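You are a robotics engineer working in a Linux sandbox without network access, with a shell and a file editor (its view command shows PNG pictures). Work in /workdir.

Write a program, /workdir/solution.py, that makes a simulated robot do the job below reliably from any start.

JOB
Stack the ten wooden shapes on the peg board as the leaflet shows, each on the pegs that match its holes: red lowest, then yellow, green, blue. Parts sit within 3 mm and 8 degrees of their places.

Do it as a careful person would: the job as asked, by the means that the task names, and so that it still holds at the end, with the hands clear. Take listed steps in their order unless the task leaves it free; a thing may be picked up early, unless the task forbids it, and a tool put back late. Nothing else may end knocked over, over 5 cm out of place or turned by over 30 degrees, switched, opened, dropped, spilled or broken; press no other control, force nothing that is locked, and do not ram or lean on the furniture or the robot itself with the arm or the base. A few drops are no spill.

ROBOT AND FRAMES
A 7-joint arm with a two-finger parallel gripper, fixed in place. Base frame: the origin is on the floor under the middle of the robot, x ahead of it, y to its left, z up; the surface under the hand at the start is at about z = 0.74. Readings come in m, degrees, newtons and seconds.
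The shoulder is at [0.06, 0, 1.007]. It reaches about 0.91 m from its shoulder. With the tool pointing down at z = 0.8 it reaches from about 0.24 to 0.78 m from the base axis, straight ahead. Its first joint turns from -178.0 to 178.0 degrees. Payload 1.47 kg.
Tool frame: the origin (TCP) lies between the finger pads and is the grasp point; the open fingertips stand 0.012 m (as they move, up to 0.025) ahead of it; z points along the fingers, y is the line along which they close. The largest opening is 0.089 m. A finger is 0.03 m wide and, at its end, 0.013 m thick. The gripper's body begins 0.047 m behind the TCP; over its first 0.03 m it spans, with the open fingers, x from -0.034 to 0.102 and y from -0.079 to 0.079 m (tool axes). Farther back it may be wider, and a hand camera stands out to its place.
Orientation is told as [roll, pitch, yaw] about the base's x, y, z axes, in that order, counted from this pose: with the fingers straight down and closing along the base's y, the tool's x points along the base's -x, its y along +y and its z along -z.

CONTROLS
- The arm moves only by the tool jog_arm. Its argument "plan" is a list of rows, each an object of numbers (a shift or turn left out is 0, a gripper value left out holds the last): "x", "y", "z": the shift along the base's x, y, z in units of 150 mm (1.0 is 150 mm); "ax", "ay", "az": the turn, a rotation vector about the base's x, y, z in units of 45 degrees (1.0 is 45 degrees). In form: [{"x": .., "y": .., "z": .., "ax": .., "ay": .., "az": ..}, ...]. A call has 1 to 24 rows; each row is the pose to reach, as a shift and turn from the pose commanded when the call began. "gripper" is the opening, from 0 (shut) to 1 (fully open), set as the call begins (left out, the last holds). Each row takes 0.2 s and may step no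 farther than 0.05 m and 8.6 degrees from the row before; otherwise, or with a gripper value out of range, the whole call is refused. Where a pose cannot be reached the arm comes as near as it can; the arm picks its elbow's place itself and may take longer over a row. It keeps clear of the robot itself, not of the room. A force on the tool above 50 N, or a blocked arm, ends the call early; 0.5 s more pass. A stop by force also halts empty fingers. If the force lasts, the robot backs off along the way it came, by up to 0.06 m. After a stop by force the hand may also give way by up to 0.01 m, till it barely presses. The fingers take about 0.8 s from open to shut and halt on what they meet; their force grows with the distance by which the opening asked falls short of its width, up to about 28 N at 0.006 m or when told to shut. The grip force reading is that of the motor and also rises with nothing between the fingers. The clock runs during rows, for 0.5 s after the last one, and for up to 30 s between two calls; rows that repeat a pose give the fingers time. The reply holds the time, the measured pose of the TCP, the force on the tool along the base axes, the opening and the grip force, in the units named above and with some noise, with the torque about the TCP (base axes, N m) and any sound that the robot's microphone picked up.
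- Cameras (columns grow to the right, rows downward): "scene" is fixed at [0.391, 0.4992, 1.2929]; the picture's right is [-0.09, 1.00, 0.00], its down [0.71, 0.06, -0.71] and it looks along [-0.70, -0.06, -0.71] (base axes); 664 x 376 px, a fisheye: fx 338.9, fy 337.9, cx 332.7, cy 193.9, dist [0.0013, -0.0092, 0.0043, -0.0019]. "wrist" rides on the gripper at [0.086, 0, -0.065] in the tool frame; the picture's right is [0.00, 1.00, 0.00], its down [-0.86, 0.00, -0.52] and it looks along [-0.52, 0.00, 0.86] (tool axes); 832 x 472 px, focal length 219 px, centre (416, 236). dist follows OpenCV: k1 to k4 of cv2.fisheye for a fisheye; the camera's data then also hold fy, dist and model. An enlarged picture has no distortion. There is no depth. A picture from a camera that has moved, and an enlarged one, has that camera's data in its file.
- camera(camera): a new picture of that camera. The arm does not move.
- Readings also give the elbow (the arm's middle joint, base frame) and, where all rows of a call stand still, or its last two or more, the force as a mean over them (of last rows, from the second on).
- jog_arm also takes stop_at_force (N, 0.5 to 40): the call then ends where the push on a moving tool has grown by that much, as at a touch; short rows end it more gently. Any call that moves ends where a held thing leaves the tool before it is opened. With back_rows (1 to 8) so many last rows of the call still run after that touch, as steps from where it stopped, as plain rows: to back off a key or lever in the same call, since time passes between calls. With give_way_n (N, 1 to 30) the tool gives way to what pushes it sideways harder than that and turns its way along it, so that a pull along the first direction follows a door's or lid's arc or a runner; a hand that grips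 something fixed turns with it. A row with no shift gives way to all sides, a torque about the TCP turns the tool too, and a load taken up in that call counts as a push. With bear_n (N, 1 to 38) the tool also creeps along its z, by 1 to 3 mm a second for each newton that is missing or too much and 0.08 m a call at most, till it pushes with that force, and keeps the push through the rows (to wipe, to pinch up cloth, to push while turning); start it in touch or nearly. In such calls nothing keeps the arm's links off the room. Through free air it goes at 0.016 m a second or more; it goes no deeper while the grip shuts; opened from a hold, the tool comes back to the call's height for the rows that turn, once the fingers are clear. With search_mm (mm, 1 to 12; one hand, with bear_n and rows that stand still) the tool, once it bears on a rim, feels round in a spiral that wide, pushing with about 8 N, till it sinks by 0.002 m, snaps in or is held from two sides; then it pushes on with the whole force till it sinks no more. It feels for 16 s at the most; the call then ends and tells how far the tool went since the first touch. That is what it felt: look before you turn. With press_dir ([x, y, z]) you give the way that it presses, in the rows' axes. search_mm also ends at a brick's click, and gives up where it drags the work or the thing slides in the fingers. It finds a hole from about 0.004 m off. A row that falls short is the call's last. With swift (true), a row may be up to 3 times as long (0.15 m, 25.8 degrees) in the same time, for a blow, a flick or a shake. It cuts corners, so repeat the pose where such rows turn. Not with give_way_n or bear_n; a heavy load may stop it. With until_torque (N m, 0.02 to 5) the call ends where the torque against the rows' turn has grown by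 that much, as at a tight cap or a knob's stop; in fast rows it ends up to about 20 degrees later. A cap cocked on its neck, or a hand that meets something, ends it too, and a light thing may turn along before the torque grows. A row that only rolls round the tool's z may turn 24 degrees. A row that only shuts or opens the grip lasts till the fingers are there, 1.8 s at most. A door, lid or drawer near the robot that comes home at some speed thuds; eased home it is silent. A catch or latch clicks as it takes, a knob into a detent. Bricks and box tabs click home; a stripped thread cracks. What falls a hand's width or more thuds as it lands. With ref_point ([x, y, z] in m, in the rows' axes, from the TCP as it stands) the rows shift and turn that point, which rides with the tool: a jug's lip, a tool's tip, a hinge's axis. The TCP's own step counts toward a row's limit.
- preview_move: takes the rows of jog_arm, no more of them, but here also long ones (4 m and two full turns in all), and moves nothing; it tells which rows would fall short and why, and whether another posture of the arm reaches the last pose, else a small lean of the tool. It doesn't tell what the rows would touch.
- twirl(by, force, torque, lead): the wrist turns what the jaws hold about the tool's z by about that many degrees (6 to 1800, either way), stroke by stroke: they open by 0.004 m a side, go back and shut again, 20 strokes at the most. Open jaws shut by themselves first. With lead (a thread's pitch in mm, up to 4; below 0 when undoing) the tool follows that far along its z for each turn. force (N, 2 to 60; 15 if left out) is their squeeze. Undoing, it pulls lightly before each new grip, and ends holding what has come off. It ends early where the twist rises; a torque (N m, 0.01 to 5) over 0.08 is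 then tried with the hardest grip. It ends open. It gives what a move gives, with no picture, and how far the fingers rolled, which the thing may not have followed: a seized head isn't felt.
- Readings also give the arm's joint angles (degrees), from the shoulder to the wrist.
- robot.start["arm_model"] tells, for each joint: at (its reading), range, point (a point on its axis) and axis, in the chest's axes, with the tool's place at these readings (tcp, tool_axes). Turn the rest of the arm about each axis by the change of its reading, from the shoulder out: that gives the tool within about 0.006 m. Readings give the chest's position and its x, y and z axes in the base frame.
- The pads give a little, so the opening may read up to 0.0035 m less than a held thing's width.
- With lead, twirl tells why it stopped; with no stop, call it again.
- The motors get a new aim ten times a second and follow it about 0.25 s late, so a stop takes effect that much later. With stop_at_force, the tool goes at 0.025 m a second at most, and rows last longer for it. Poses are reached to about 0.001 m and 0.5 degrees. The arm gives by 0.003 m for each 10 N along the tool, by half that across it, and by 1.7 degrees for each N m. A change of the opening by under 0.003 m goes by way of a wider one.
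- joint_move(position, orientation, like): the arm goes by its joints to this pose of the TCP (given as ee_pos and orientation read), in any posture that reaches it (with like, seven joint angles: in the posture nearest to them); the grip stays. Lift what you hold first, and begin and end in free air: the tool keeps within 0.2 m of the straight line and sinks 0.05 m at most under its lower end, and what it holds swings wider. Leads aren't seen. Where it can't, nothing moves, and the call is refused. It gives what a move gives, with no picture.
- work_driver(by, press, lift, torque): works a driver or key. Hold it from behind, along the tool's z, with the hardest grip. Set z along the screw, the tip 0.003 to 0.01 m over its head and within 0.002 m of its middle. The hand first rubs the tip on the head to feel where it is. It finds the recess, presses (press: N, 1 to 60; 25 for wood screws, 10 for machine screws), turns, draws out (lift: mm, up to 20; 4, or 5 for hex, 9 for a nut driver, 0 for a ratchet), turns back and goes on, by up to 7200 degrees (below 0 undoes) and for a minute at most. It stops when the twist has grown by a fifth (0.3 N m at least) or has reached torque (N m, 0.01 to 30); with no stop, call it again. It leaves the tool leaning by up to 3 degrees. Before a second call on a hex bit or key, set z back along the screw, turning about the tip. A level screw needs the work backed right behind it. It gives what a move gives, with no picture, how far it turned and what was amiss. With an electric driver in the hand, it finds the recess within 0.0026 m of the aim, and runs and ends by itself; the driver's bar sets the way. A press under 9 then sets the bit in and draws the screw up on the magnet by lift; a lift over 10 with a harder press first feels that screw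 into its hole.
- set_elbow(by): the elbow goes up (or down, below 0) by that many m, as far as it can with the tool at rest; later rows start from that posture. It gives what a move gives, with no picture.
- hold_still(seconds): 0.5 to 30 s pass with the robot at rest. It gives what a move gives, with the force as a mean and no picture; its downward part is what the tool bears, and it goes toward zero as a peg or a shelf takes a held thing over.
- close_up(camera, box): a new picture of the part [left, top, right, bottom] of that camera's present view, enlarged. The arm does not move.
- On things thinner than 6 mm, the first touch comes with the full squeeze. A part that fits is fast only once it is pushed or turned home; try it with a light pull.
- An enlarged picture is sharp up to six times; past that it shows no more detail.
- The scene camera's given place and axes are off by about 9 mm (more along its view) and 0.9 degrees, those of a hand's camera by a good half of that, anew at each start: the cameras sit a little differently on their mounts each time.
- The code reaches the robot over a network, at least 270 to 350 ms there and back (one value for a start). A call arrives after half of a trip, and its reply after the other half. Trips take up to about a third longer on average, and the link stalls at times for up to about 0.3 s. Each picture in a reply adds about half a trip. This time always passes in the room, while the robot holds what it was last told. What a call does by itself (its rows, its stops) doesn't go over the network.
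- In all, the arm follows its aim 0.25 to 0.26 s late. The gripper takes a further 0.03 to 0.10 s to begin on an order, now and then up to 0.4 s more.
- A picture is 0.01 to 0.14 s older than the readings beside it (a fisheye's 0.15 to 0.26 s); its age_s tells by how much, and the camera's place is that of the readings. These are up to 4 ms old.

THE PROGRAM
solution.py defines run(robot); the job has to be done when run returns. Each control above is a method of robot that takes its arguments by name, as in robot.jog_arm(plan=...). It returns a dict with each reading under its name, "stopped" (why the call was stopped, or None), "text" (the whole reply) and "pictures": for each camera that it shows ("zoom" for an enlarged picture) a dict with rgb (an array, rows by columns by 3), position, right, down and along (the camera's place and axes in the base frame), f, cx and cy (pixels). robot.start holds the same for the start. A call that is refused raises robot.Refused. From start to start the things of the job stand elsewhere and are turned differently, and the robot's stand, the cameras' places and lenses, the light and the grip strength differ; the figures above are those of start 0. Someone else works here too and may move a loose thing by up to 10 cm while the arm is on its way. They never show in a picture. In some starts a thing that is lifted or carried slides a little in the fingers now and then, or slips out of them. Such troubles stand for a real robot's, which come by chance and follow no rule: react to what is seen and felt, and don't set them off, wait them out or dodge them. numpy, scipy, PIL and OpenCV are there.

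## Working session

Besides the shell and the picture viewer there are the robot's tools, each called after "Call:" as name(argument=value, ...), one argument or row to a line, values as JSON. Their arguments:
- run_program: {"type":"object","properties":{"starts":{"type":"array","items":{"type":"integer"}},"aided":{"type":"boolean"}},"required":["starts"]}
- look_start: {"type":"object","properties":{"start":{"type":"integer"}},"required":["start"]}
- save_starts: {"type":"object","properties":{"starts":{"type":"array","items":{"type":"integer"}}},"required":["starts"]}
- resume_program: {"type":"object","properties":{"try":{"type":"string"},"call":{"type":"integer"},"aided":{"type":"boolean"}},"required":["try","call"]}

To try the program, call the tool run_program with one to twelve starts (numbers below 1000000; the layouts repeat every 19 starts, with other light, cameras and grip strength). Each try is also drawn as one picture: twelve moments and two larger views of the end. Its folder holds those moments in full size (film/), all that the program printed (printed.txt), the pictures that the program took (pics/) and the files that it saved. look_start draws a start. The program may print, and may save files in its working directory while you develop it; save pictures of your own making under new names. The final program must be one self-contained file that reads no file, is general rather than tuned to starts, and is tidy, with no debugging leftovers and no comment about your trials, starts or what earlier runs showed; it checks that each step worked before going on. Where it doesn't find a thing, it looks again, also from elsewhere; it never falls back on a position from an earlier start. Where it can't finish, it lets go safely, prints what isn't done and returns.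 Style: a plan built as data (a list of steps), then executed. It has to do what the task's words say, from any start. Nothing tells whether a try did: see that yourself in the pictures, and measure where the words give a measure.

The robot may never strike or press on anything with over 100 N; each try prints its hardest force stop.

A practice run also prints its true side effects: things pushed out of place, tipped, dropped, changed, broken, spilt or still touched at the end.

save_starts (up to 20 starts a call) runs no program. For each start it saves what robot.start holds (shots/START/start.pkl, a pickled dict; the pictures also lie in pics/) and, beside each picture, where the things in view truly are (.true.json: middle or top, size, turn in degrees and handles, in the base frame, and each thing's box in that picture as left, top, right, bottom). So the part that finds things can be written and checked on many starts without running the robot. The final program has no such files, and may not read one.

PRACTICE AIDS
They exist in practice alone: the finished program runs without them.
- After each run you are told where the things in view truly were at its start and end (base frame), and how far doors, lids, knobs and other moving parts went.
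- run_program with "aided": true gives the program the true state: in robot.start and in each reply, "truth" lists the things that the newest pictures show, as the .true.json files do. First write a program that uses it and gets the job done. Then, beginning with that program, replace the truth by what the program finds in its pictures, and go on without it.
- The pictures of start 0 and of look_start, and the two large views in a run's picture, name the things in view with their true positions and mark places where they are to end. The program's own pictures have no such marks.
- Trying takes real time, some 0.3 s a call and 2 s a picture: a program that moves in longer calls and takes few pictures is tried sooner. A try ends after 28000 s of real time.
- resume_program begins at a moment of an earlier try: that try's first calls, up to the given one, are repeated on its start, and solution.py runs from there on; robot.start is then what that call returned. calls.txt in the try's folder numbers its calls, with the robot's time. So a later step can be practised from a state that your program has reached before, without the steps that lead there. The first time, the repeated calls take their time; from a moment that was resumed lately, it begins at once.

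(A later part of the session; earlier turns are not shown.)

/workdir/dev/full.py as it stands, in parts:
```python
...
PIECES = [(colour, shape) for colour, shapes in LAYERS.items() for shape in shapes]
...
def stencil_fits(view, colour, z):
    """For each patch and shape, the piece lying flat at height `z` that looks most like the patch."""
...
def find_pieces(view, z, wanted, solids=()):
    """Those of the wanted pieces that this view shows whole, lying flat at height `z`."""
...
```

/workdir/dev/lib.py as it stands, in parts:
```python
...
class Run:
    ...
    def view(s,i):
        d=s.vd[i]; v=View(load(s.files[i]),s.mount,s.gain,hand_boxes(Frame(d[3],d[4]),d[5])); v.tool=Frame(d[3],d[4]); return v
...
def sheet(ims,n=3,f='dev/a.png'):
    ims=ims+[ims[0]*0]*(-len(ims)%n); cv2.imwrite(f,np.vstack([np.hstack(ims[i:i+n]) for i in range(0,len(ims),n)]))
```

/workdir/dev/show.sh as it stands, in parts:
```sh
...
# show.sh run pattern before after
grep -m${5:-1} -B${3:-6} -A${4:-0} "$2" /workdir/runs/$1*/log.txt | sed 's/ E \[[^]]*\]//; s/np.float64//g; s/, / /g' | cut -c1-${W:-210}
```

View /workdir/runs/013_start33/film.png

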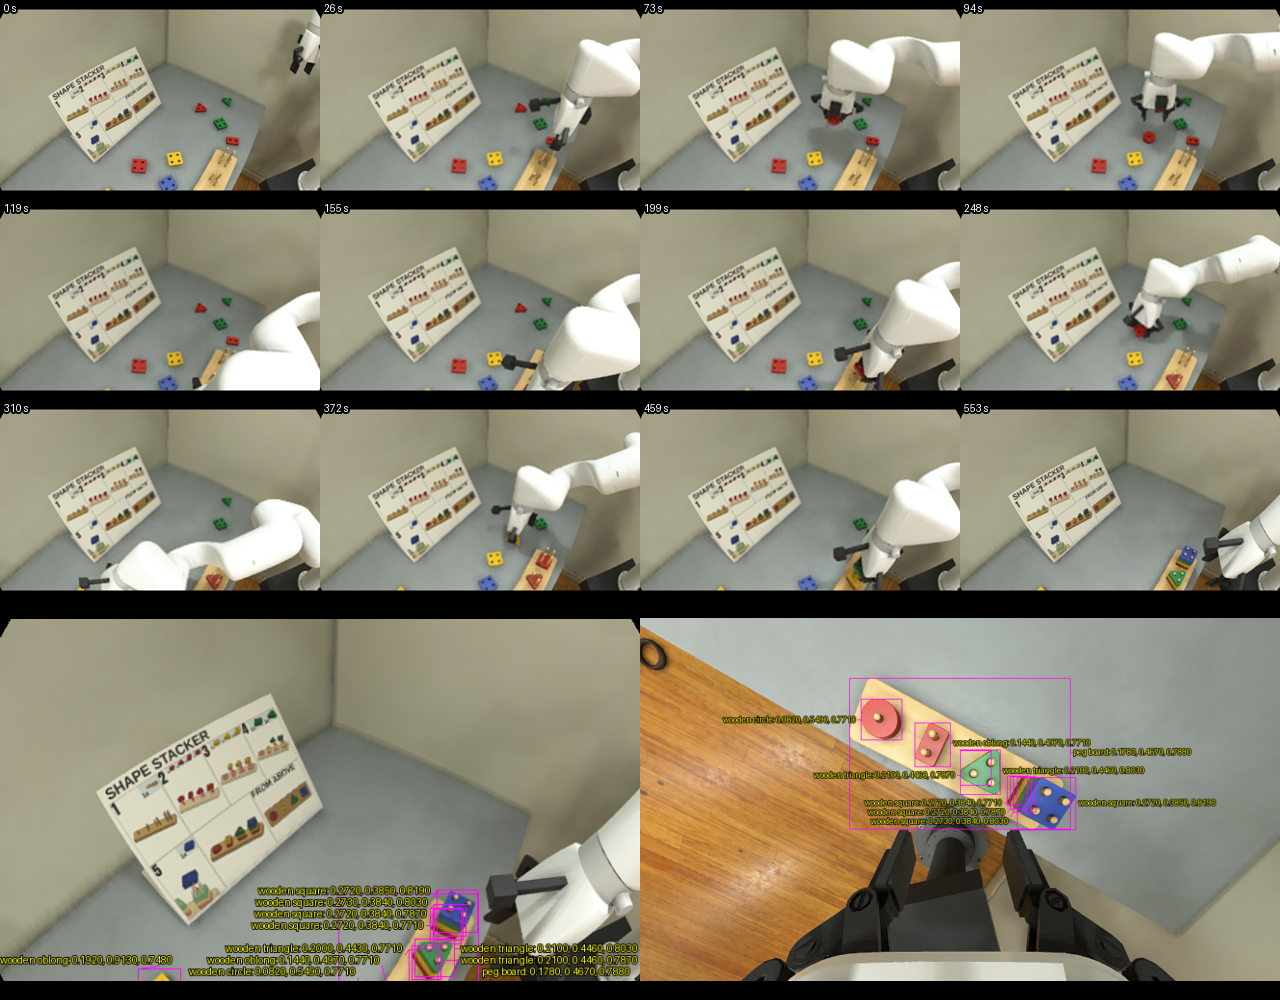

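```bash
cd /workdir && grep -m1 -B14 "yellow oblong it is not where" runs/013_start48/log.txt | sed 's/ J \[[^]]*\] E \[[^]]*\]//; s/np.float64//g; s/, / /g' | cut -c1-200; cd dev; cat > t.py <<'E'
from lib import *
r=Run('013_start48')
print(len(r.files),len(r.vd))
c=[i for i,d in enumerate(r.vd) if np.linalg.norm(d[3][:2]-[.477,.577])<.02]
k=[i for i,d in enumerate(r.vd) if np.linalg.norm(d[3][:2]-[.317,.558])<.01]
print(c,k)
r2=Run('013_start35')
k2=[i for i,d in enumerate(r2.vd) if np.linalg.norm(d[3][:2]-[.092,.526])<.01]
print(k2)
ims=[np.uint8(np.clip(v.rgb[...,::-1]*255,0,255)) for v in (r.view(c[0]),r.view(k[1]),r.view(k[1]+1),r2.view(k2[-1]))]
sheet(ims,2)
v=r.view(c[0])
for g in stencil_fits(v,'yellow',r.table): print(g)
print(find_pieces(v,r.table,PIECES))
E
python3 t.py
```

```text
   jog 565.2 10 {} <[296.7 380.7 980.8] [179.8 -36.9 57.8]> err [-1.9 -0.9 1.0] 0.4 F [0.5 0.3 0.2] w 0.0002  
  see ['yo 0.91 0.478,0.577' 'gt 0.88 0.505,0.231' 'yt 0.88 0.292,0.697' 'bs 0.87 0.498,0.396' 'ys 0.85 0.579,0.476']
   jog 570.4 11 {} <[479.8 575.6 884.5] [179.7 -32.7 73.9]> err [1.6 -0.8 -0.3] 0.4 F [-0.2 -0.4 -0.2] w 0.0002  
  see ['yt 0.90 0.292,0.696']
  see ['yt 0.90 0.292,0.697']
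   jog 575.7 11 {} <[297.9 379.7 979.6] [179.9 -36.9 58.2]> err [-0.7 -1.9 -0.2] 0.2 F [0.4 0.3 -1.2] w 0.0002  
  see ['yo 0.91 0.479,0.577' 'gt 0.88 0.505,0.231' 'yt 0.88 0.292,0.697' 'bs 0.87 0.498,0.395' 'ys 0.85 0.579,0.475']
   jog 580.8 11 {} <[478.9 578.1 884.0] [180.0 -32.9 73.6]> err [0.5 1.6 -0.8] 0.1 F [0.7 1.2 -0.6] w 0.0002  
  see ['yt 0.89 0.292,0.696']
  see ['yt 0.89 0.292,0.696']
   jog 585.9 11 {} <[296.7 383.6 978.7] [179.7 -37.1 58.1]> err [-1.9 2.0 -1.1] 0.3 F [0.4 -0.3 0.0] w 0.0002  
  see ['yo 0.91 0.478,0.577' 'gt 0.88 0.505,0.230' 'yt 0.88 0.292,0.696' 'bs 0.87 0.498,0.395' 'ys 0.85 0.579,0.475']
   jog 590.8 11 {} <[477.6 576.2 887.5] [-179.8 -32.7 73.6]> err [-0.2 -0.0 2.7] 0.4 F [-0.4 -0.7 -0.4] w 0.0002  
  see ['yt 0.89 0.292,0.697']
SETBACK yellow oblong it is not where it was seen
252 252
[83, 84, 86, 87, 89, 90, 92, 93, 95, 96, 98, 99, 101, 102, 104, 105, 107, 108, 110, 111, 113, 114, 116, 117, 119, 120, 122, 123, 125, 126, 128, 129, 131, 132, 134, 135, 137, 138, 140, 141, 143, 144, 146, 147, 149, 150, 152, 153, 155, 156, 158, 159, 161, 162, 164] [22, 23]
[8, 9, 10]
yellow oblong <[478.5, 577.1, 739.8] [0.0, 0.0, 160.0]> s=0.73 []
yellow triangle <[486.0, 577.1, 739.8] [0.0, 0.0, 20.0]> s=0.56 []
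yellow square <[487.5, 574.1, 739.8] [0.0, 0.0, 70.0]> s=0.53 []
yellow oblong <[578.9, 475.5, 739.8] [0.0, 0.0, 70.0]> s=0.68 []
yellow triangle <[575.9, 472.5, 739.8] [0.0, 0.0, 50.0]> s=0.73 []
yellow square <[578.9, 477.0, 739.8] [0.0, 0.0, 30.0]> s=0.87 []
[green triangle <[504.9, 230.4, 739.8] [-0.0, -0.0, 82.7]> s=0.88 [1.0, 1.0], green square <[403.2, 280.5, 739.8] [0.0, 0.0, 71.3]> s=0.88 [1.0, 1.0], blue square <[498.1, 395.1, 739.8] [0.0, -0.0, 43.3]> s=0.88 [1.0, 1.0], yellow square <[579.7, 475.4, 739.8] [0.0, -0.0, 25.5]> s=0.87 [1.0, 1.0]]
```

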